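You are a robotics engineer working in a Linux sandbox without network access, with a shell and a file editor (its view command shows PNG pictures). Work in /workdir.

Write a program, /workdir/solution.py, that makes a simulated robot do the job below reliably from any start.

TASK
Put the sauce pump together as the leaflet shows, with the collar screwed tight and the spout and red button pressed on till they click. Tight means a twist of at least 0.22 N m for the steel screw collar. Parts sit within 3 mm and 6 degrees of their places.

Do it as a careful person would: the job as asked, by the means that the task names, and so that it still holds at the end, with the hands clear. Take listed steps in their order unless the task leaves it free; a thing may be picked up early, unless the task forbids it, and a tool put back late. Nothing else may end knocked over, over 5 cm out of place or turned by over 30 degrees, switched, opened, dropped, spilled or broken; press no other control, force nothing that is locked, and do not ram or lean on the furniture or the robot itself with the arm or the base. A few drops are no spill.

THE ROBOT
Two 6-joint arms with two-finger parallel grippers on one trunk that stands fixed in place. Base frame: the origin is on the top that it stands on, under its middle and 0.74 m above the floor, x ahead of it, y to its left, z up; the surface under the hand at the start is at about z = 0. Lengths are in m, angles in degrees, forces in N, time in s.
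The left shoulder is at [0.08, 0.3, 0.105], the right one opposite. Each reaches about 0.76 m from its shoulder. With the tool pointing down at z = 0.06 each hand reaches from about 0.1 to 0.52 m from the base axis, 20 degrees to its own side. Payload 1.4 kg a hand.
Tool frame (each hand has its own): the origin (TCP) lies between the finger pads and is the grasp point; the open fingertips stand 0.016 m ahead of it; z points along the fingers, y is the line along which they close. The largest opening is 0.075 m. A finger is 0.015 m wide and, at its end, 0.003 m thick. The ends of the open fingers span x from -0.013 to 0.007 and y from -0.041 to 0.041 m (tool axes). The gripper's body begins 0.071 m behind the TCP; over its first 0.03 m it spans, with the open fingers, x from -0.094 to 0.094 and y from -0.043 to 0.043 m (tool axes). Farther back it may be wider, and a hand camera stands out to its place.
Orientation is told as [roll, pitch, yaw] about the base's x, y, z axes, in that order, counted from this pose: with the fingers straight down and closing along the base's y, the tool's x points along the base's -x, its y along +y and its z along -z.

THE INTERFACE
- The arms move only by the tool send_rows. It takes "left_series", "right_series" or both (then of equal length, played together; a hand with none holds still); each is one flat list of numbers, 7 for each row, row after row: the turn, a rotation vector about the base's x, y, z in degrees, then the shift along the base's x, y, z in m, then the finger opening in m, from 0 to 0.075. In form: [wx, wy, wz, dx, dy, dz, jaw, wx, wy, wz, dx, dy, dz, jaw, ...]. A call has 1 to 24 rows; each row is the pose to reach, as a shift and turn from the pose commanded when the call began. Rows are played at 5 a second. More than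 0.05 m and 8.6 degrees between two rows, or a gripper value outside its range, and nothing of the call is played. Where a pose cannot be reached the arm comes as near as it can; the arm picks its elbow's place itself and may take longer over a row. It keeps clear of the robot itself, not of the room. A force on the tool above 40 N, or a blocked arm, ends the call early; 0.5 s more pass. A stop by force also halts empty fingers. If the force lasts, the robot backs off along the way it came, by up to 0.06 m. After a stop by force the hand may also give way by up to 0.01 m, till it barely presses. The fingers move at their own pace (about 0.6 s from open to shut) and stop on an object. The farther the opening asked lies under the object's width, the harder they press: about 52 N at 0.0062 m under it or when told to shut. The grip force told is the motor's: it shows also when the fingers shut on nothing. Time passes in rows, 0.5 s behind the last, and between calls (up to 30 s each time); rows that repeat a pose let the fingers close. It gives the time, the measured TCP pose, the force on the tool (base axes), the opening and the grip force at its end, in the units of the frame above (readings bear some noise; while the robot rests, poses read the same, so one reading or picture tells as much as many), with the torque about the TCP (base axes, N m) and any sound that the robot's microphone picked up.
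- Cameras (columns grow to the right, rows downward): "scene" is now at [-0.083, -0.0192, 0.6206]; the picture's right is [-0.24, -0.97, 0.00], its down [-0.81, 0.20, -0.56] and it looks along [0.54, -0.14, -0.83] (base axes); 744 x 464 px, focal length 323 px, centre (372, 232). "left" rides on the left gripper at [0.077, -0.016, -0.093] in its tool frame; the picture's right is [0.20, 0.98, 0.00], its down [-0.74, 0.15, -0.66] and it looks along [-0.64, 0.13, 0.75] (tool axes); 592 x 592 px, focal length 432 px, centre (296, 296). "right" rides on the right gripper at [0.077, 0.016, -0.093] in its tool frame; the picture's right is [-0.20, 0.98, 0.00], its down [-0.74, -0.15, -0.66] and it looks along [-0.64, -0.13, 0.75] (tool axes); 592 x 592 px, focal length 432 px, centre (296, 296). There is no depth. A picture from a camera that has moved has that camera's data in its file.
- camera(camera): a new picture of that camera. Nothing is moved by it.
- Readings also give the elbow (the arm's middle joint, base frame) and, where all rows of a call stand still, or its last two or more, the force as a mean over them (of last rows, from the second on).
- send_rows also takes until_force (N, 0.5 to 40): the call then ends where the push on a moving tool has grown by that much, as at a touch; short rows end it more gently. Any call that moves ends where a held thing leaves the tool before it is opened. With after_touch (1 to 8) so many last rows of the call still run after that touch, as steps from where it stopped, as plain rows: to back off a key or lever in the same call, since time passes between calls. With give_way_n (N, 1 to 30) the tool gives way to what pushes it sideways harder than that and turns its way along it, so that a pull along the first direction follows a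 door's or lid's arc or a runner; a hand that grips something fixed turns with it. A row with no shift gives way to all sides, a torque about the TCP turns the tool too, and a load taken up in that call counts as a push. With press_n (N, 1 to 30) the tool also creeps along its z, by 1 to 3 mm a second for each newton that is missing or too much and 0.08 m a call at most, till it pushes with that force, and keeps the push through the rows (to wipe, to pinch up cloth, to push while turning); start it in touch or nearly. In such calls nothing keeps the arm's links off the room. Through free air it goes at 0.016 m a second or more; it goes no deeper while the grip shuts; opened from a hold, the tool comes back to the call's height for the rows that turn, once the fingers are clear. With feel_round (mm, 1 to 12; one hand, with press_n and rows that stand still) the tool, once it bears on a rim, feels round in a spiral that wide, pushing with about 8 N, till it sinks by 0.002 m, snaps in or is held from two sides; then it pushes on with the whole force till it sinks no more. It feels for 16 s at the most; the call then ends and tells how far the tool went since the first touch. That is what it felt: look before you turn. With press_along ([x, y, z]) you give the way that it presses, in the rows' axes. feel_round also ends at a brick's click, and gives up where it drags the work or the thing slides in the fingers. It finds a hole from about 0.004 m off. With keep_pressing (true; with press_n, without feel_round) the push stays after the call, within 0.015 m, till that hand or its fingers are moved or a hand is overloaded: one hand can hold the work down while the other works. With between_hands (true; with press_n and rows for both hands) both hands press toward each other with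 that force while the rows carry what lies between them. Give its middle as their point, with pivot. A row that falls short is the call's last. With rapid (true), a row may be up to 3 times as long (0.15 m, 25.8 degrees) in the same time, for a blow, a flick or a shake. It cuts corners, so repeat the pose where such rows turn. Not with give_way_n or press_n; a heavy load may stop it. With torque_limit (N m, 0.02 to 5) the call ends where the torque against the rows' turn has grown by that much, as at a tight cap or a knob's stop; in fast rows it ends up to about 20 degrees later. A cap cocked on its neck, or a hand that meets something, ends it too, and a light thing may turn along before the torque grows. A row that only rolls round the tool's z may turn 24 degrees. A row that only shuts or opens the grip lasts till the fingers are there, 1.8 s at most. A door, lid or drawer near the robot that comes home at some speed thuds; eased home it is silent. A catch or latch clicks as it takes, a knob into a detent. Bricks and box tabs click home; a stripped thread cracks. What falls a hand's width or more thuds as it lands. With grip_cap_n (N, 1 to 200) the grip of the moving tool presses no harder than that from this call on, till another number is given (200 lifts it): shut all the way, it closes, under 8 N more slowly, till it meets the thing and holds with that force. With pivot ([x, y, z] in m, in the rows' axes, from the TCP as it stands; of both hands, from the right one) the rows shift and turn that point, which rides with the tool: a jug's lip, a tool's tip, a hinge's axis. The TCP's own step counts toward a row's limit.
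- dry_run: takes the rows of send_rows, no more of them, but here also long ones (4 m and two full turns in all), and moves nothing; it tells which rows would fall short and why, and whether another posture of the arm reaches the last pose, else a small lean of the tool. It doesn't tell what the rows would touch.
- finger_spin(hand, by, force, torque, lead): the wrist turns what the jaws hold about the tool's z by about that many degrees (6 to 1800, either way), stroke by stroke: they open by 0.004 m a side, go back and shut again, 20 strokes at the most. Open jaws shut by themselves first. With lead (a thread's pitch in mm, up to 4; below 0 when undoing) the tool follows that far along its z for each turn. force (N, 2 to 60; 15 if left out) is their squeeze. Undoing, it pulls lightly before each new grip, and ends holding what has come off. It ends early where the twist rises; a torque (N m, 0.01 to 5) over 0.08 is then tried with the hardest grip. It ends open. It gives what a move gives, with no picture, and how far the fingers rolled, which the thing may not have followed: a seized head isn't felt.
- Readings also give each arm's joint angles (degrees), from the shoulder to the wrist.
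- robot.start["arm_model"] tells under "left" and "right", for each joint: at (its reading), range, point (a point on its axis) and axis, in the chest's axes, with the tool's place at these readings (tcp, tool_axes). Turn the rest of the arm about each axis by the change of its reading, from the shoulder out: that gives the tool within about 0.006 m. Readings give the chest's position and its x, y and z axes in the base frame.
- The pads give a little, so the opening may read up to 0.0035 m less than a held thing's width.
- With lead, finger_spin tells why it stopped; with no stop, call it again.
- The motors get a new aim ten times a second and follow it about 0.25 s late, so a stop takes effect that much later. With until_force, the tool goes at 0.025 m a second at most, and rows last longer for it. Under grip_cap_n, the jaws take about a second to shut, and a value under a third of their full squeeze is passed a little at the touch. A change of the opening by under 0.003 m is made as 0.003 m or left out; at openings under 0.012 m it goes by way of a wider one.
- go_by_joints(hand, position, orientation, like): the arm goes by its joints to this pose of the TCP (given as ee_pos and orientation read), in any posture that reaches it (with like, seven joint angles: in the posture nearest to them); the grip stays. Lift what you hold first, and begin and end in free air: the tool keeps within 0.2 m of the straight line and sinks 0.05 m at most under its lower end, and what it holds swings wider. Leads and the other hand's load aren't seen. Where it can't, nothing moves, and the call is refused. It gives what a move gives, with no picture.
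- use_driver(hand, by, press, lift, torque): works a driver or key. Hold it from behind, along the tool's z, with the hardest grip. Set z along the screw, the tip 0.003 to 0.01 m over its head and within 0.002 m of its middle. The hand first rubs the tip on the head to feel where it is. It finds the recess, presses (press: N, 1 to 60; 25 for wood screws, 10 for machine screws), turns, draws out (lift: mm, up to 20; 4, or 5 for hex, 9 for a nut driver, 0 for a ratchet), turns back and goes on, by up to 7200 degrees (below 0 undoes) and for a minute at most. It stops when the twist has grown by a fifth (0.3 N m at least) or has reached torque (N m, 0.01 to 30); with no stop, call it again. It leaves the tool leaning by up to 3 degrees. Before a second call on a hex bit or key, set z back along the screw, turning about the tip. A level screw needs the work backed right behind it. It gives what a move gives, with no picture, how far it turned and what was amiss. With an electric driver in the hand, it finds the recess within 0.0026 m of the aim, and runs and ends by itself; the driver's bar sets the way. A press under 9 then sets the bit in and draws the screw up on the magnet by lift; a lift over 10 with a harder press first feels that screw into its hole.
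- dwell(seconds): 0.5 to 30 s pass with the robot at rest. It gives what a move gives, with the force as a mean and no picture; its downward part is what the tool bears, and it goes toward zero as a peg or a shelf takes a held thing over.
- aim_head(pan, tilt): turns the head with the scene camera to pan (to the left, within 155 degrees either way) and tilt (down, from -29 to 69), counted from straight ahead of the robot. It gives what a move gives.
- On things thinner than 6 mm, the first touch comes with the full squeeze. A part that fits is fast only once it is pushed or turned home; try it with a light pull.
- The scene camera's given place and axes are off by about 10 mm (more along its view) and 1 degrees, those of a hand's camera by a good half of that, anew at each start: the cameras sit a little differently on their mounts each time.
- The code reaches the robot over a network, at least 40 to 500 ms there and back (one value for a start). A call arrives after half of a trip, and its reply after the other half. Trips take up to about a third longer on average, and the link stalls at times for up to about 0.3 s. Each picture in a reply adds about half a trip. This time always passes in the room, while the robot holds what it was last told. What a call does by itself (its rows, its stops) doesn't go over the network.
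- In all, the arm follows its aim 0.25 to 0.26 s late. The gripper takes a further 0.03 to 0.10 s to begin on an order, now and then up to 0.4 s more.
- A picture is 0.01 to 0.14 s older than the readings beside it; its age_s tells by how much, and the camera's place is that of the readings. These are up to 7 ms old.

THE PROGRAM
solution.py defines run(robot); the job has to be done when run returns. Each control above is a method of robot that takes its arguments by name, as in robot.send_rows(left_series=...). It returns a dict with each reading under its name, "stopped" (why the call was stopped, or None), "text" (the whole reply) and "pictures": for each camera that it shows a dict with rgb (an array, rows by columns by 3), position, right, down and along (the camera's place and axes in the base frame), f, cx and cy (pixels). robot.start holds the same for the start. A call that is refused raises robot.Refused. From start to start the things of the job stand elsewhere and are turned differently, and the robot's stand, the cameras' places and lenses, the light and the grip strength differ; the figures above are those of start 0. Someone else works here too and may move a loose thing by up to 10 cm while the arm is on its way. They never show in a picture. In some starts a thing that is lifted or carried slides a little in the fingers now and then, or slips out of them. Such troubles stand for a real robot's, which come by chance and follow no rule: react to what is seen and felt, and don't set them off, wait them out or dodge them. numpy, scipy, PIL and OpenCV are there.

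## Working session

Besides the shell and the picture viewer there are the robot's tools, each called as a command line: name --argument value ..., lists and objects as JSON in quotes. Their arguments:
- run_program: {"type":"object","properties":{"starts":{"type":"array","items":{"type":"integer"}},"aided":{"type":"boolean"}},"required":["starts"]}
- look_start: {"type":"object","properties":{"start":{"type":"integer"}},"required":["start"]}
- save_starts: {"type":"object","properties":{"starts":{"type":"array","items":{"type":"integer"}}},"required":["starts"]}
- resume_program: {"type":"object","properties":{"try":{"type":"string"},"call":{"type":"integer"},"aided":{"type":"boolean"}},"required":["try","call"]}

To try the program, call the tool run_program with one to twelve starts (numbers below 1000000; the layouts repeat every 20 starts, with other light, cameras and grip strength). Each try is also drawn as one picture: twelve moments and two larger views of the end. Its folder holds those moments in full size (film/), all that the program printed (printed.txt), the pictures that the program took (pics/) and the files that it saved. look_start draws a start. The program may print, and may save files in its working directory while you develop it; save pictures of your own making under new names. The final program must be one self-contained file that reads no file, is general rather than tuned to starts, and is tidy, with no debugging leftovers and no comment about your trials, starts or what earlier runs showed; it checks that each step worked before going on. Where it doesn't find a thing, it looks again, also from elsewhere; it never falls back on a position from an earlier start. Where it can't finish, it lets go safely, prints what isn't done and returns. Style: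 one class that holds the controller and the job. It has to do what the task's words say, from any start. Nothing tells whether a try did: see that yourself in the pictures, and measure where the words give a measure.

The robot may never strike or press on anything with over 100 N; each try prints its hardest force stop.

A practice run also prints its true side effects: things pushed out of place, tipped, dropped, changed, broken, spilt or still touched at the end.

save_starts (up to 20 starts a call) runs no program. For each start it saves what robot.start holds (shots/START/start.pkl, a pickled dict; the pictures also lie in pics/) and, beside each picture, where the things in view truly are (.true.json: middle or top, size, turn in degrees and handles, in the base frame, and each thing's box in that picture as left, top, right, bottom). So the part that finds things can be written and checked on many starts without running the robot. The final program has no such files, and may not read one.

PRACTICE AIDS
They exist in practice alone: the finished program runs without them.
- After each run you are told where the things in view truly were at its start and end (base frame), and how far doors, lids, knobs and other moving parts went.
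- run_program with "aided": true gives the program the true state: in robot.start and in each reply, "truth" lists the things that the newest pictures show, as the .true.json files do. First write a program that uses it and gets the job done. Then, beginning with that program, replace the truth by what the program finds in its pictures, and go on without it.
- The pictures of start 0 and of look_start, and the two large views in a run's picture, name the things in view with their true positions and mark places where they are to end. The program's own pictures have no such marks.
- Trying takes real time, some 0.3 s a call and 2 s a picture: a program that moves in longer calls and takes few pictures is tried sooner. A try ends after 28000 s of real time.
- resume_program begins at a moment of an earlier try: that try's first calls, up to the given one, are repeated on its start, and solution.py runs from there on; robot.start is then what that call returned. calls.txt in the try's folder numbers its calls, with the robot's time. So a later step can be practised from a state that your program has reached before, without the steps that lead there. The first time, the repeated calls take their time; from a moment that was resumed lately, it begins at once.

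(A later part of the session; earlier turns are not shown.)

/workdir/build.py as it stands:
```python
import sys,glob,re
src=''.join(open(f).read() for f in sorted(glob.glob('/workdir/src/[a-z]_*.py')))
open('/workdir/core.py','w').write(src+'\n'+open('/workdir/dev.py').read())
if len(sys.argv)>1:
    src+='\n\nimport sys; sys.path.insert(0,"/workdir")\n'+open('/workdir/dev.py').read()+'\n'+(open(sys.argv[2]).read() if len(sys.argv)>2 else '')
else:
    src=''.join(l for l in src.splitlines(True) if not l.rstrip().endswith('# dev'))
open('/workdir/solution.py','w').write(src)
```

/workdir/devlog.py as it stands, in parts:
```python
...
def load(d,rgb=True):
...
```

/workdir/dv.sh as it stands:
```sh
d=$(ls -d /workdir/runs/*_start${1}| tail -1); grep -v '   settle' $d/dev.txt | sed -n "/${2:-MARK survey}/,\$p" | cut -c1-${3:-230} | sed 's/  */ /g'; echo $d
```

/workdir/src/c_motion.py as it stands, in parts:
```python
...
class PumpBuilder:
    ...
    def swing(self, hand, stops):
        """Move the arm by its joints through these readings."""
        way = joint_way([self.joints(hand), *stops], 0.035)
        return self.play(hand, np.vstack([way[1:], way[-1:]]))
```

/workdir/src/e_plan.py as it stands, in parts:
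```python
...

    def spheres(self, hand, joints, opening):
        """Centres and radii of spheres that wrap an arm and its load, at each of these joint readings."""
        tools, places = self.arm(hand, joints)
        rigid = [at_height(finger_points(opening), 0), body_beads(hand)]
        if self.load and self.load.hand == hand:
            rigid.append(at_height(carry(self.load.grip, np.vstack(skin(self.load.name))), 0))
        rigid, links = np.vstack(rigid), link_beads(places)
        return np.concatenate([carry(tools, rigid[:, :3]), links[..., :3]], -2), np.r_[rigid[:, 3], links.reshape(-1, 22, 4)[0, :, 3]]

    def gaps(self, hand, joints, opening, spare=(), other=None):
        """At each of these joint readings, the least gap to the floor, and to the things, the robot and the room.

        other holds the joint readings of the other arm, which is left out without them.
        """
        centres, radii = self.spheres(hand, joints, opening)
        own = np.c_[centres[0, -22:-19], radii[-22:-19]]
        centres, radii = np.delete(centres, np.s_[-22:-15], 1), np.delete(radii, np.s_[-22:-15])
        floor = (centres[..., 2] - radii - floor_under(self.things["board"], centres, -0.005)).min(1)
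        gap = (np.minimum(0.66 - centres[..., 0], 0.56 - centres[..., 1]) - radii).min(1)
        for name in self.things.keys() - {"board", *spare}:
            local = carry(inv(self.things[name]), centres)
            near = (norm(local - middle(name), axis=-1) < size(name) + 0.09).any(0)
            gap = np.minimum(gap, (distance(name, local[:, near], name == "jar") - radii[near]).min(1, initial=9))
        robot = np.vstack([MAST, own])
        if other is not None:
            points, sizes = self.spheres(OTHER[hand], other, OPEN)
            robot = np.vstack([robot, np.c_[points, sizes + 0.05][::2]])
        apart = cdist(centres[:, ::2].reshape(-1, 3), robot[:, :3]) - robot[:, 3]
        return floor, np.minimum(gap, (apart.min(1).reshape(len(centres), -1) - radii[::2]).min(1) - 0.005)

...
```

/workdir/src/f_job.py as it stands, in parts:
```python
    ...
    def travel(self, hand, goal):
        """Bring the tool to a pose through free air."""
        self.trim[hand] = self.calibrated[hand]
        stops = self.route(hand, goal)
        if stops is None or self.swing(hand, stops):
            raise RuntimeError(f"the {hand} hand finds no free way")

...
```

```bash
cd /workdir && python3 - <<'E'
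s=open('src/e_plan.py').read()
s=s.replace("def spheres(self, hand, joints, opening):","def spheres(self, hand, joints, opening, spare=()):")
s=s.replace("        if self.load and self.load.hand == hand:\n            rigid","        if self.load and self.load.hand == hand and self.load.name not in spare:\n            rigid")
s=s.replace("centres, radii = self.spheres(hand, joints, opening)","centres, radii = self.spheres(hand, joints, opening, spare)")
open('src/e_plan.py','w').write(s)
s=open('src/f_job.py').read()
s=s.replace("""        if stops is None or self.swing(hand, stops):
""","""        if stops is None: self.goal = goal; self.mark('noway')  # dev
        if stops is None or self.swing(hand, stops):
""")
open('src/f_job.py','w').write(s)
E
python3 build.py dev exp/cur.py
```

```text
(no output)
```

run_program --starts '[14]' --aided true

```text
start 14: the program crashed; ended at 122 s after 68 calls; force stops 0; side effects: pump barrel is still touched; picture: runs/017_start14/film.png
truly, at the start (base frame, m): steel pump jar middle [0.223, -0.048, 0.068], turned -89.0 degrees; black pump lid middle [0.345, 0.122, 0.029], turned -89.0 degrees; white pump barrel middle [0.287, 0.227, 0.065], turned -168.0 degrees; steel valve ball middle [0.225, 0.104, 0.03], turned -89.0 degrees; steel spring middle [0.22, 0.164, 0.04], turned 73.0 degrees; blue piston middle [0.329, -0.241, 0.052], turned -111.0 degrees; steel screw collar middle [0.381, -0.312, 0.025], turned -135.0 degrees; black pump spout middle [0.185, -0.338, 0.029], turned -130.0 degrees; red push button middle [0.191, -0.152, 0.02], turned -68.0 degrees; ball rest middle [0.225, 0.104, 0.018], turned -89.0 degrees; green prep board middle [0.304, -0.045, 0.006], turned -89.0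 degrees; sauce pump leaflet middle [0.559, 0.024, 0.133], turned -89.0 degrees
truly, at the end (base frame, m): steel pump jar middle [0.223, -0.049, 0.068], turned -89.0 degrees; black pump lid middle [0.222, -0.061, 0.138], turned -89.0 degrees; white pump barrel middle [0.222, -0.048, 0.223], turned 153.0 degrees; steel valve ball middle [0.225, 0.104, 0.03], turned -89.0 degrees; steel spring middle [0.22, 0.164, 0.04], turned 73.0 degrees; blue piston middle [0.329, -0.241, 0.052], turned -111.0 degrees; steel screw collar middle [0.381, -0.312, 0.025], turned -135.0 degrees; black pump spout middle [0.185, -0.338, 0.029], turned -130.0 degrees; red push button middle [0.191, -0.152, 0.02], turned -68.0 degrees; green prep board middle [0.304, -0.045, 0.006], turned -89.0 degrees; ball rest middle [0.225, 0.104, 0.018], turned -89.0 degrees; sauce pump leaflet middle [0.559, 0.024, 0.133], turned -89.0 degrees
Traceback (most recent call last):
  File "solution.py", line 1440, in run
    take(b,name); h=b.load.hand; truth(b,name); b.mark(name+'_over')
    ~~~~^^^^^^^^
  File "solution.py", line 1409, in take
    try: b.take(name); b.bring(); return
                       ~~~~~~~^^
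  File "solution.py", line 1348, in bring
    self.watch(OTHER[hand], carry(self.things["jar"], (part.entry + 0.01) * Z), self.solve(hand, np.array([tools[best], low])))
    ~~~~~~~~~~^^^^^^^^^^^^^^^^^^^^^^^^^^^^^^^^^^^^^^^^^^^^^^^^^^^^^^^^^^^^^^^^^^^^^^^^^^^^^^^^^^^^^^^^^^^^^^^^^^^^^^^^^^^^^^^^^
  File "solution.py", line 1328, in watch
    self.travel(hand, tools[merit.argmax()])
    ~~~~~~~~~~~^^^^^^^^^^^^^^^^^^^^^^^^^^^^^
  File "solution.py", line 1212, in travel
    raise RuntimeError(f"the {hand} hand finds no free way")
RuntimeError: the right hand finds no free way
```

```bash
cd /workdir && sh dv.sh 14 'MARK survey' 330
```

```text
[26 31s] MARK survey
[26 31s] take lid left 0.99 lean 25
[29 53s] seen 0.8 [0.3 0.2 0. ] [ 0.1 0. -0. -0. 0.2 0.1 0. -0.8 -0.2]
[35 61s] shut tcp [342.1 122.1 44.1] F [ 0.1 0.1 -0.1] T [-4. 1. -5.] w 38.1 g 58 | 
[37 66s] watch right 1.0 60.0 50.0 0.3 0.99
[40 69s] steer miss [ -0.5 1. -18.3] [-0.2 1. 0.3] grip [-0.2 0.1 -0.7] [-0.1 -0.3 -0. ] jar [0.2 0.3] tool [-1.1 -0.6 -0.3] [76 56 74 75]
[45 75s] steer miss [ 0.5 -0.3 0.5] [ 0.1 -0.1 1. ] grip [ 0. -0. -0.1] [-0. 0.1 0. ] jar [ 0. -0.5] tool [-0.2 0. -0.3] [78 35 57 68]
[45 75s] TRUE lid [0.222, -0.049, 0.147] yaw -89.0 tilt 0 [0.13, 0.165]
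[45 75s] MARK lid_over
[51 81s] over [ 0.1 0. 114.5]
[52 83s] down tcp [220.2 -49.1 154.5] F [ 0.2 -0.6 1.9] T [-11. 5. -1.] w 38.1 g 58 | 
[52 83s] [ 1.3 0.1 111.2]
[53 100s] feel tcp [219.8 -54.9 150.9] F [-0.7 0.2 5.6] T [-2. 36. -4.] w 38.1 g 58 | the left tool went since the first touch: [0.0, -0.0049, -0.0031]
[53 100s] [ 9.4 0.5 108. ]
[54 101s] deep tcp [220.8 -55.4 152.6] F [-0.5 2.7 8.1] T [-47. 3. -2.] w 38.1 g 58 | 
[54 101s] [ 8.5 1.2 109.4]
[58 104s] TRUE jar [0.223, -0.049, 0.068] yaw -89.0 tilt 0 [0.012, 0.124]
[58 104s] TRUE lid [0.222, -0.061, 0.138] yaw -89.0 tilt 5 [0.116, 0.159]
[58 104s] MARK lid_on
[58 104s] take barrel left 0.95 lean 40
[62 111s] seen 0.72 [-0.1 0.7 0. ] [-0.1 -0.1 -0.1 -0.1 0.1 0.2 -0.4 -0.4 -0.5]
[66 117s] shut tcp [282.9 228.6 119.8] F [-0.4 0.1 0. ] T [0. 0. 4.] w 36.5 g 58 | 
[68 122s] watch right 1.0 50.0 50.0 0.27 0.95
[68 122s] MARK noway
[68 122s] TROUBLE the right hand finds no free way
/workdir/runs/017_start14
```

```bash
cd /workdir && wc -l src/*.py exp/lib.py exp/cur.py dev.py && cat src/a_geom.py
```

```text
  351 src/a_geom.py
  380 src/b_vision.py
  125 src/c_motion.py
  250 src/d_see.py
   96 src/e_plan.py
  172 src/f_job.py
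   29 exp/lib.py
   35 exp/cur.py
   28 dev.py
 1466 total
"""Put a sauce pump together with two arms: jar, lid, barrel, ball, spring, piston, collar, spout, button.

Things are found by fitting their known shapes to the edges in the pictures. The same fits calibrate
the arms, and steer each part over its place while the idle hand watches from the side.
Poses are 4 x 4 matrices, lengths are in m and angles in degrees.
"""
from collections import namedtuple
from functools import lru_cache
from itertools import islice, product
from types import SimpleNamespace

import cv2
import numpy as np
from numpy.linalg import inv, norm
from scipy.optimize import least_squares
from scipy.spatial.distance import cdist
from scipy.spatial.transform import Rotation

X, Y, Z = np.eye(3)
SIDE = {"left": 1, "right": -1}
OTHER = {"left": "right", "right": "left"}


# ---------------------------------------------------------------------------------------------- poses

def unit(v):
    return np.asarray(v, float) / (norm(v, axis=-1, keepdims=True) + 1e-12)


def pose(place=(0, 0, 0), turn=np.eye(3)):
    """A pose, or a stack of them, from a place and a rotation matrix."""
    place, turn = np.asarray(place, float), np.asarray(turn, float)
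    out = np.zeros(np.broadcast_shapes(place.shape[:-1], turn.shape[:-2]) + (4, 4))
    out[..., :3, :3], out[..., :3, 3], out[..., 3, 3] = turn, place, 1
    return out


def spin(axis, degrees):
    """The rotation about an axis by an angle, or a stack of them."""
    x, y, z = unit(axis)
    cross = np.array([[0, -z, y], [z, 0, -x], [-y, x, 0]])
    angle = np.radians(degrees)[..., None, None]
    return np.eye(3) + np.sin(angle) * cross + (1 - np.cos(angle)) * (cross @ cross)


def turned(axis, degrees):
    return pose(turn=spin(axis, degrees))


def turn_of(vector):
    return Rotation.from_rotvec(vector, degrees=True).as_matrix()


def vector_of(turn):
    return Rotation.from_matrix(turn[..., :3, :3]).as_rotvec(degrees=True)


def carry(frame, points):
    """Points given in a frame, or in each of a stack of frames, as seen from outside."""
    points = np.asarray(points, float)
    origin = frame[..., :3, 3] if points.ndim == 1 else frame[..., None, :3, 3]
    return points @ np.swapaxes(frame[..., :3, :3], -1, -2) + origin


def nudged(frame, step, pivot=(0, 0, 0)):
    """The frame shifted by step[:3] and turned by step[3:] about one of its points, in the outer axes."""
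    centre = carry(frame, pivot)
    return pose(centre + step[..., :3], turn_of(step[..., 3:])) @ pose(-centre) @ frame


def between(first, last, share):
    """The poses at these shares of the straight way from one pose to another."""
    share = np.asarray(share, float)
    twist = vector_of(last[:3, :3] @ first[:3, :3].T)
    return pose(first[:3, 3] + share[..., None] * (last - first)[:3, 3], spin(twist, share * norm(twist)) @ first[:3, :3])


def bearing(direction):
    return np.degrees(np.arctan2(direction[..., 1], direction[..., 0]))


def slant(frame):
    return np.degrees(np.arccos(np.clip(frame[..., 2, 2], -1, 1)))


def wrapped(degrees, period=360):
    return (degrees + period / 2) % period - period / 2


def tool_turn(azimuth, lean):
    """The tool's axes when its fingers point down, leaning towards an azimuth with the camera behind."""
    return spin(Z, np.asarray(azimuth, float)) @ spin(Y, -np.asarray(lean, float)) @ np.diag([-1., 1, -1])


# ----------------------------------------------------------------------------------------------- arms

UPPER_ARM, FOREARM, FOREARM_RISE, WRIST = 0.264, 0.245, 0.060, 0.074
SHOULDER = np.array([0.02, 0, 0.105])
TOOL = pose((0.1663, 0, -0.0441), spin(Y, 90))
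JOINT_LOW = np.array([-140, -86, -66, -86, -80, -115.])
JOINT_HIGH = np.array([140, 116, 83, 86, 80, 115.])


def arm_foot(hand):
    return np.array([0.06, 0.3 * SIDE[hand], 0])


def forward(joints):
    """The tool's pose, and the places of shoulder, elbow and the two wrist joints, from the arm's foot."""
    q = np.asarray(joints, float)
    shoulder = turned(Z, q[..., 0]) @ pose(SHOULDER, spin(Y, q[..., 1]))
    elbow = shoulder @ pose(UPPER_ARM * Z, spin(Y, q[..., 2]))
    wrist = elbow @ pose((FOREARM, 0, FOREARM_RISE), spin(Y, q[..., 3]))
    hand = wrist @ pose(WRIST * X, spin(Z, q[..., 4]) @ spin(X, q[..., 5]))
    return hand @ TOOL, np.stack([link[..., :3, 3] for link in (shoulder, elbow, wrist, hand)], -2)


def inverse(tool):
    """The joint angles for a tool pose given from the arm's foot; NaN where it is too far."""
    hand = tool @ inv(TOOL)
    swing = bearing(hand[..., :3, 3])
    hand = turned(Z, -swing) @ hand
    pitch = np.arctan2(-hand[..., 2, 0], hand[..., 0, 0])
    yaw = np.arcsin(np.clip(hand[..., 1, 0], -1, 1))
    roll = np.arctan2(-hand[..., 1, 2], hand[..., 1, 1])
    out = hand[..., 0, 3] - WRIST * np.cos(pitch) - SHOULDER[0]
    up = hand[..., 2, 3] + WRIST * np.sin(pitch) - SHOULDER[2]
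    length = np.hypot(FOREARM, FOREARM_RISE)
    cosine = (out ** 2 + up ** 2 - UPPER_ARM ** 2 - length ** 2) / (2 * UPPER_ARM * length)
    bend = np.arccos(np.where(np.abs(cosine) < 1, cosine, np.nan))
    shoulder = np.arctan2(out, up) - np.arctan2(length * np.sin(bend), UPPER_ARM + length * np.cos(bend))
    elbow = bend - np.arctan2(FOREARM, FOREARM_RISE)
    angles = np.degrees([shoulder, elbow, pitch - shoulder - elbow, yaw, roll])
    return np.stack([swing, *wrapped(angles)], -1)


def joint_room(joints):
    """Degrees left to the nearest end of a joint's range; negative where the pose is out of reach."""
    return np.nan_to_num(np.minimum(joints - JOINT_LOW, JOINT_HIGH - joints).min(-1), nan=-99)


def joint_way(stops, step):
    """Joint angles along straight legs between the stops, so close that the tool goes a step at the most."""
    way = [np.array(stops[:1])]
    for first, last in zip(stops, stops[1:]):
        tools = forward(np.linspace(first, last, 11))[0]
        shift = norm(np.diff(tools[:, :3, 3], axis=0), axis=1).max()
        turn = norm(vector_of(tools[1:] @ inv(tools[:-1])), axis=1).max()
        way.append(np.linspace(first, last, 2 + int(10 * max(shift, turn / 200) / step))[1:])
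    return np.vstack(way)


OPEN = 0.075
# Cross-sections of a finger from its tip back: z, highest x, lowest x, inner y, outer y.
FINGER = np.array([[16, 6.3, -4.2, 0.3, 3.1], [8, 7.2, -10.6, 0, 3.9], [-3, 6.9, -20.4, 0.3, 6], [-15, 7.6, -31, 1, 8.1],
                   [-30, 7.4, -44.1, 1.8, 14.7], [-45, 7.5, -56, 2.4, 20.9], [-60, 7.6, -68, 3, 26.6],
                   [-71, 7.6, -80, 3, 28]]) / 1000


def finger_corners(opening):
    """The corners of both fingers' cross-sections in the tool frame: finger, section, corner, xyz."""
    return np.array([[[(row[i], side * (opening / 2 + row[j]), row[0]) for i in (1, 2) for j in (3, 4)]
                      for row in FINGER] for side in (1, -1)])


def beads(first, last, count, radius):
    return np.c_[np.linspace(first, last, count), np.full(count, radius)]


def body_beads(hand):
    """Spheres (x, y, z, radius) that wrap the gripper's body and its camera, in the tool frame."""
    camera = (0.084, -0.017 * SIDE[hand], -0.101)
    plate = [beads((-0.081, y, -0.086), (0, y, -0.086), 5, 0.016) for y in (-0.031, 0, 0.031)]
    return np.vstack([*plate, beads(camera, camera, 1, 0.017), beads((-0.01, 0, -0.125), camera, 8, 0.008),
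                      beads((-0.044, 0, -0.115), (-0.044, 0, -0.166), 3, 0.037)])


def finger_points(opening):
    """Points on both fingers, in the tool frame."""
    corners = finger_corners(opening)
    edges = np.concatenate([corners, (corners[:, 1:] + corners[:, :-1]) / 2], 1)
    faces = [edges[:, 2:, :2] * share + edges[:, 2:, 2:] * (1 - share) for share in (1 / 3, 2 / 3)]
    return np.vstack([points.reshape(-1, 3) for points in (edges, *faces)])


def link_beads(places):
    """Spheres that wrap an arm's links, from the places of its joints."""
    foot = places[..., :1, :] * (1, 1, 0)
    ends = np.concatenate([foot, places], -2)
    parts = [np.linspace(ends[..., k, :], ends[..., k + 1, :], count, axis=-2) for k, count in enumerate((3, 8, 8, 3))]
    centres = np.concatenate(parts, -2)
    radii = np.r_[np.full(4, 0.055), np.full(len(centres.swapaxes(0, -2)) - 4, 0.04)]
    return np.concatenate([centres, 0 * centres[..., :1] + radii[:, None]], -1)


# --------------------------------------------------------------------------------------------- things

# A piece is a rounded rectangle (half sides a and b, grown by radius) drawn out from low to high along z.
Piece = namedtuple("Piece", "radius low high bore a b frame", defaults=(0, 0, 0, None))
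BOARD_TOP = 0.012
SHAPES = {
    "board": (Piece(0.001, 0, 0.0114, 0, 0.129, 0.379),),
    "leaflet": (Piece(0.001, -0.001, 0, 0, 0.149, 0.209, pose((0.0748, 0, 0.137), spin(Y, -60))),),
    "jar": (Piece(0.012, 0.002, 0.112, 0.0095, 0.048, 0.038),),
    "lid": (Piece(0.0085, 0.0005, 0.009, 0, 0.048, 0.038), Piece(0.0197, 0.012, 0.0338, 0.0155),
            Piece(0.014, 0.0092, 0.0118, 0, 0.048, 0.038)),
    "barrel": (Piece(0.015, 0.0008, 0.099), Piece(0.019, 0.0985, 0.105, 0.0124)),
    "rest": (Piece(0.02, 0.0005, 0.0103),),
    "ball": (Piece(0.008, 0, 0.016),),
    "spring": (Piece(0.012, 0, 0.055),),
    "piston": (Piece(0.0119, 0.0007, 0.0145), Piece(0.0058, 0.0145, 0.0795)),
    "collar": (Piece(0.0245, 0.0007, 0.0248), Piece(0.023, 0.025, 0.026, 0.0064)),
    "spout": (Piece(0.016, 0.0008, 0.0257), Piece(0.0045, 0.026, 0.0337),
              Piece(0.0045, 0.015, 0.062, frame=pose((0, 0, 0.02), spin(X, 90))),
              Piece(0.0045, 0, 0.018, frame=pose((0, -0.062, 0.02), spin(X, 135)))),
    "button": (Piece(0.02, 0.0008, 0.012), Piece(0.017, 0.0149, 0.015)),
}


# How each part is handled. Heights on the jar are those of the part's foot: entry where it first meets its base,
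# seat where it ends. pinch is the height on the part that is gripped, depth how far ahead of the TCP that lies.
Part = namedtuple("Part", "base entry seat width pinch depth lean")
PARTS = {
    "lid": Part("jar", 0.112, 0.103, 0.0394, 0.0255, 0.007, 25),
    "barrel": Part("lid", 0.137, 0.0385, 0.038, 0.102, 0.008, 35),
    "ball": Part("barrel", 0.1435, 0.045, 0.016, 0.008, 0.0115, 20),
    "spring": Part("barrel", 0.1435, 0.055, 0.024, 0.042, 0.004, 35),
    "piston": Part("barrel", 0.1435, 0.103, 0.0116, 0.063, 0.002, 35),
    "collar": Part("piston", 0.161, 0.1215, 0.049, 0.0145, 0.007, 30),
    "spout": Part("piston", 0.183, 0.17, 0.032, 0.0145, 0.007, 35),
    "button": Part("spout", 0.204, 0.197, 0.04, 0.01, 0.0105, 35),
}
PERIOD = {"jar": 180, "lid": 180, "spout": 360}  # the turn after which a thing that isn't round looks the same


def holds(name, azimuth, lean):
    """The tool's pose in a part's frame, for each azimuth and lean."""
    return pose(Z * PARTS[name].pinch, tool_turn(azimuth, lean)) @ pose(-Z * PARTS[name].depth)


def gape(name):
    return min(PARTS[name].width + 0.03, OPEN)


def release_height(name):
    """The height of a part's foot at which it is let go: in its seat, or with the fingers just over the pump."""
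    part = PARTS[name]
    return max(part.seat, {"barrel": 0.137, "ball": 0.1435, "spring": 0.1435}.get(name, 0) + 0.022 - part.depth - part.pinch)


def middle(name):
    return Z * max(piece.high for piece in SHAPES[name][:2]) / 2


def within(piece, points):
    return points if piece.frame is None else (points - piece.frame[:3, 3]) @ piece.frame[:3, :3]


def without(piece, points):
    return points if piece.frame is None else carry(piece.frame, points)


@lru_cache(maxsize=4096)
def rim(radius, a, b, step):
    """Points about a step apart round a rounded rectangle, and the outward normals there."""
    count = max(3, int(np.pi / 2 * radius / step))
    points, normals = [], []
    for k, (sx, sy) in enumerate(((1, 1), (-1, 1), (-1, -1), (1, -1))):
        angle = (k + (np.arange(count) + 0.5) / count) * np.pi / 2
        normals.append(np.c_[np.cos(angle), np.sin(angle)])
        points.append(normals[-1] * radius + (sx * a, sy * b))
        half, out = (a, b)[k % 2], np.array(((0, 1), (-1, 0), (0, -1), (1, 0))[k], float)
        along = np.linspace(-half, half, 2 * int(2 * half / step) + 1)[1::2]
        normals.append(np.tile(out, (len(along), 1)))
        points.append(out * ((b, a)[k % 2] + radius) + along[:, None] * np.abs(out[::-1]))
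    return np.vstack(points), np.vstack(normals)


def at_height(points, height):
    return np.column_stack([points, np.full(len(points), height)])


@lru_cache(maxsize=64)
def skin(name):
    """Points on a thing's surface, one array for each piece."""
    out = []
    for piece in SHAPES[name]:
        ring = rim(piece.radius, piece.a, piece.b, 0.006 + piece.b / 8)[0]
        heights = np.linspace(piece.low, piece.high, 2 + int((piece.high - piece.low) / 0.012))
        out.append(without(piece, np.vstack([at_height(ring, height) for height in heights])))
    return out


@lru_cache(maxsize=64)
def core(name):
    """Points well inside a thing."""
    out = []
    for piece in SHAPES[name]:
        ring = rim(piece.radius, piece.a, piece.b, 0.012 + piece.b / 3)[0] * 0.7
        heights = np.linspace(piece.low, piece.high, 3 + int((piece.high - piece.low) / 0.015))[1:-1]
        out += [without(piece, at_height(ring, height)) for height in heights]
    return np.vstack(out)


@lru_cache(maxsize=64)
def size(name):
    return norm(np.vstack(skin(name)) - middle(name), axis=1).max()


def distance(name, points, hollow=False):
    """The signed distance from points, given in a thing's frame, to the thing."""
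    out = np.inf
    for piece in SHAPES[name]:
        local = within(piece, points)
        x, y = np.abs(local[..., 0]) - piece.a, np.abs(local[..., 1]) - piece.b
        core = np.hypot(np.maximum(x, 0), np.maximum(y, 0)) + np.minimum(np.maximum(x, y), 0)
        side = np.maximum(core - piece.radius, piece.bore - core) if hollow else core - piece.radius
        end = np.maximum(piece.low - local[..., 2], local[..., 2] - piece.high)
        out = np.minimum(out, np.hypot(np.maximum(side, 0), np.maximum(end, 0)) + np.minimum(np.maximum(side, end), 0))
    return out


def floor_under(board, points, inset=0):
    """The height of the board or the table under points."""
    piece, local = SHAPES["board"][0], carry(inv(board), points)
    return BOARD_TOP * (np.abs(local[..., :2]) < np.array([piece.a, piece.b]) + piece.radius - inset).all(-1)


def board_edge(board, point):
    """How far a point lies inside the board's nearest edge, and that edge's outward direction."""
    piece, local = SHAPES["board"][0], carry(inv(board), point)
    depth = np.array([piece.a, piece.b]) - np.abs(local[:2])
    k = depth.argmin()
    return depth[k], board[:3, k] * np.sign(local[k])


def same_place(name, first, second, slack=1):
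    """Whether two poses of a thing are about the same, given its symmetry."""
    step = inv(first) @ second
    tip = min(slant(step), 180 - slant(step)) if name == "spring" else slant(step) * (name != "ball")
    twist = wrapped(bearing(step[:3, 0]), PERIOD[name]) if name in PERIOD else 0
    return max(norm(carry(step, middle(name)) - middle(name)) / 0.005, tip / 10, abs(twist) / 8) < slack


def lowest(name, frame):
    return carry(frame, np.vstack(skin(name)))[..., 2].min(-1) - SHAPES[name][0].low


def laid(name, frame, floor):
    """The pose lowered or raised till the thing's lowest point is at the floor's height."""
    return pose(Z * (floor - lowest(name, frame))[..., None]) @ frame
```

```bash
cd /workdir && cat src/c_motion.py
```

```text
# ------------------------------------------------------------------------------------------ the robot

def stance(hand, swing, reach, height, lean, roll=0):
    """A tool pose told from the arm's foot; swing and roll count towards the other arm."""
    swing, roll = -SIDE[hand] * swing, -SIDE[hand] * roll
    return pose(arm_foot(hand) + spin(Z, swing) @ (reach * X) + height * Z, tool_turn(swing, lean) @ spin(Z, roll))


PARKED = (0, 0.26, 0.35, 53)
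SURVEY = ((25, 0.22, 0.24, 27, 0), (65, 0.24, 0.23, 27, 40), (62, 0.43, 0.25, 38, 0), (45, 0.31, 0.22, 23, -40))
BACK_OFF, LIFT = pose(-0.06 * Z), pose(0.04 * Z)
NECK = 0.137 * Z
MAST = beads((0, 0, 0.03), (-0.06, 0, 0.5), 10, 0.06)
FRICTION = np.array([0.1, 0.18, 0.18, 0.16, 0.16, 0.12])
LOOKOUTS = ((10, 0.16, 0.2, 12, 0), (-25, 0.22, 0.22, 20, -30), (60, 0.16, 0.2, 12, 30), (10, 0.36, 0.22, 25, 20),
            (40, 0.42, 0.22, 28, -20))
FINDING_ORDER = ("lid", "jar", "button", "piston", "spout", "barrel", "collar", "rest", "spring")
LANDMARKS = ("board", "leaflet")
SCENE_SPREAD = np.array([0.01, 0.01, 0.015, 1, 1, 1])
ARM_SPREAD = np.array([1, 0.7, 0.7, 5, 1, 3, 0.003, 0.003, 0.003])
PLAY_SPREAD = np.array([0.001, 0.001, 0.001, 0.3, 0.3, 0.3])
DRIFT_SPREAD = np.array([0.5, 0.3, 0.3, 0.4, 0.4, 0.4, 0.002, 0.002, 0.002])
PUMP_SPREAD = np.array([0.003, 0.003, 0, 0, 0, 2])


class PumpBuilder:
    """Holds what is known of the arms and the things, and does the job."""

    def __init__(self, robot):
        self.robot, self.reading = robot, robot.start
        self.opening = dict.fromkeys(SIDE, OPEN)
        self.first_joints = {hand: self.joints(hand) for hand in SIDE}
        self.trim = {hand: np.zeros(9) for hand in SIDE}  # six joint offsets and a shift of the arm
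        self.calibrated = dict(self.trim)  # the trim that suits all postures
        self.told_mount = {hand: inv(self.read_tool(hand)) @ told_pose(robot.start["pictures"][hand]) for hand in SIDE}
        self.mount = {"scene": np.eye(4), **self.told_mount}
        self.heading = dict.fromkeys(SIDE, np.zeros(6))  # the way that each joint last turned
        self.things = {}  # name: pose
        self.refuted = {}  # name: poses in which a close look didn't show the thing
        self.built = []  # the names of the parts that are in their places
        self.load = None  # the hand that holds a part, its name, and its pose in the tool frame
        self.heard = ""
        self.chance = np.random.default_rng(0)

    # ---- readings and true poses

    def act(self, control, **arguments):
        self.reading = getattr(self.robot, control)(**arguments)
        self.heard += self.reading["text"]
        if self.load and self.reading[self.load.hand + "_width"] < 0.6 * self.load.width:
            hand, name, self.load = self.load.hand, self.load.name, None
            raise RuntimeError(f"the {name} slipped out of the {hand} hand")
        return self.reading["stopped"] or "out of reach" in self.reading["text"]

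    def read_tool(self, hand):
        turn = Rotation.from_euler("xyz", self.reading[hand + "_orientation"], degrees=True).as_matrix()
        return pose(self.reading[hand + "_ee_pos"], turn @ tool_turn(0, 0))

    def joints(self, hand):
        return inverse(pose(-arm_foot(hand)) @ self.read_tool(hand))

    def foot(self, hand, trim):
        """Where the arm stands, given that its joint offsets leave the start place of the tool as read."""
        first = self.first_joints[hand]
        return arm_foot(hand) + trim[..., 6:] + (forward(first)[0] - forward(first + trim[..., :6])[0])[..., :3, 3]

    def arm(self, hand, joints, step=0):
        """The true tool pose and the true places of the joints at these joint readings."""
        trim = self.trim[hand] + step
        foot, (tool, places) = self.foot(hand, trim), forward(joints + trim[..., :6])
        return pose(foot) @ tool, places + foot[..., None, :]

    def tool(self, hand):
        return self.arm(hand, self.joints(hand))[0]

    def solve(self, hand, tool):
        """The joint readings at which the tool truly has this pose."""
        return inverse(pose(-self.foot(hand, self.trim[hand])) @ tool) - self.trim[hand][:6]

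    # ---- moves

    def play(self, hand, joints, **options):
        """Go through these joint readings, one for each row. Tells whether the robot stopped early.

        The rows count from where the tool has got to, which makes up for the arm's sag. Friction holds each joint
        back by a little, so one that turns round is given that much more.
        """
        if np.isnan(joints).any():
            raise RuntimeError(f"the {hand} hand can't reach that far")
        for first in range(0, len(joints), 24):
            aims, before = np.array(joints[first:first + 24]), self.heading[hand]
            for aim, change in zip(aims, np.diff([self.joints(hand), *aims], axis=0)):
                self.heading[hand] = np.where(np.abs(change) > 0.08, np.sign(change), self.heading[hand])
                aim += (self.heading[hand] - before) * FRICTION
            now, aims = self.read_tool(hand), pose(arm_foot(hand)) @ forward(aims)[0]
            rows = np.c_[vector_of(aims[:, :3, :3] @ now[:3, :3].T), aims[:, :3, 3] - now[:3, 3],
                         np.full(len(aims), self.opening[hand])]
            if self.act("send_rows", **{hand + "_series": rows.ravel().tolist()}, **options):
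                self.heading[hand] = np.zeros(6)
                self.tell(hand, 'STOPPED')  # dev
                return True
        return False

    def glide(self, hand, goal, step=0.025, rest=1, **options):
        """Move the tool in a straight line."""
        here = self.tool(hand)
        count = 1 + int(max(norm((goal - here)[:3, 3]) / step, norm(vector_of(goal @ inv(here))) / 6))
        shares = np.minimum(np.arange(1, count + rest + 1) / count, 1)
        return self.play(hand, self.solve(hand, between(here, goal, shares)), **options)

    def settle(self, hand, goal, point=(0, 0, 0), within=0.0006):
        """Bring the tool to a pose, and go on correcting till one of its points is within so much of its place."""
        for _ in range(7):
            self.glide(hand, goal, 0.006)
            miss = carry(goal - self.tool(hand), point)
            self.say('   settle', miss * 1000)  # dev
            if norm(miss * (1, 1, 0.5)) < within:
                break

    def swing(self, hand, stops):
        """Move the arm by its joints through these readings."""
        way = joint_way([self.joints(hand), *stops], 0.035)
        return self.play(hand, np.vstack([way[1:], way[-1:]]))
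```

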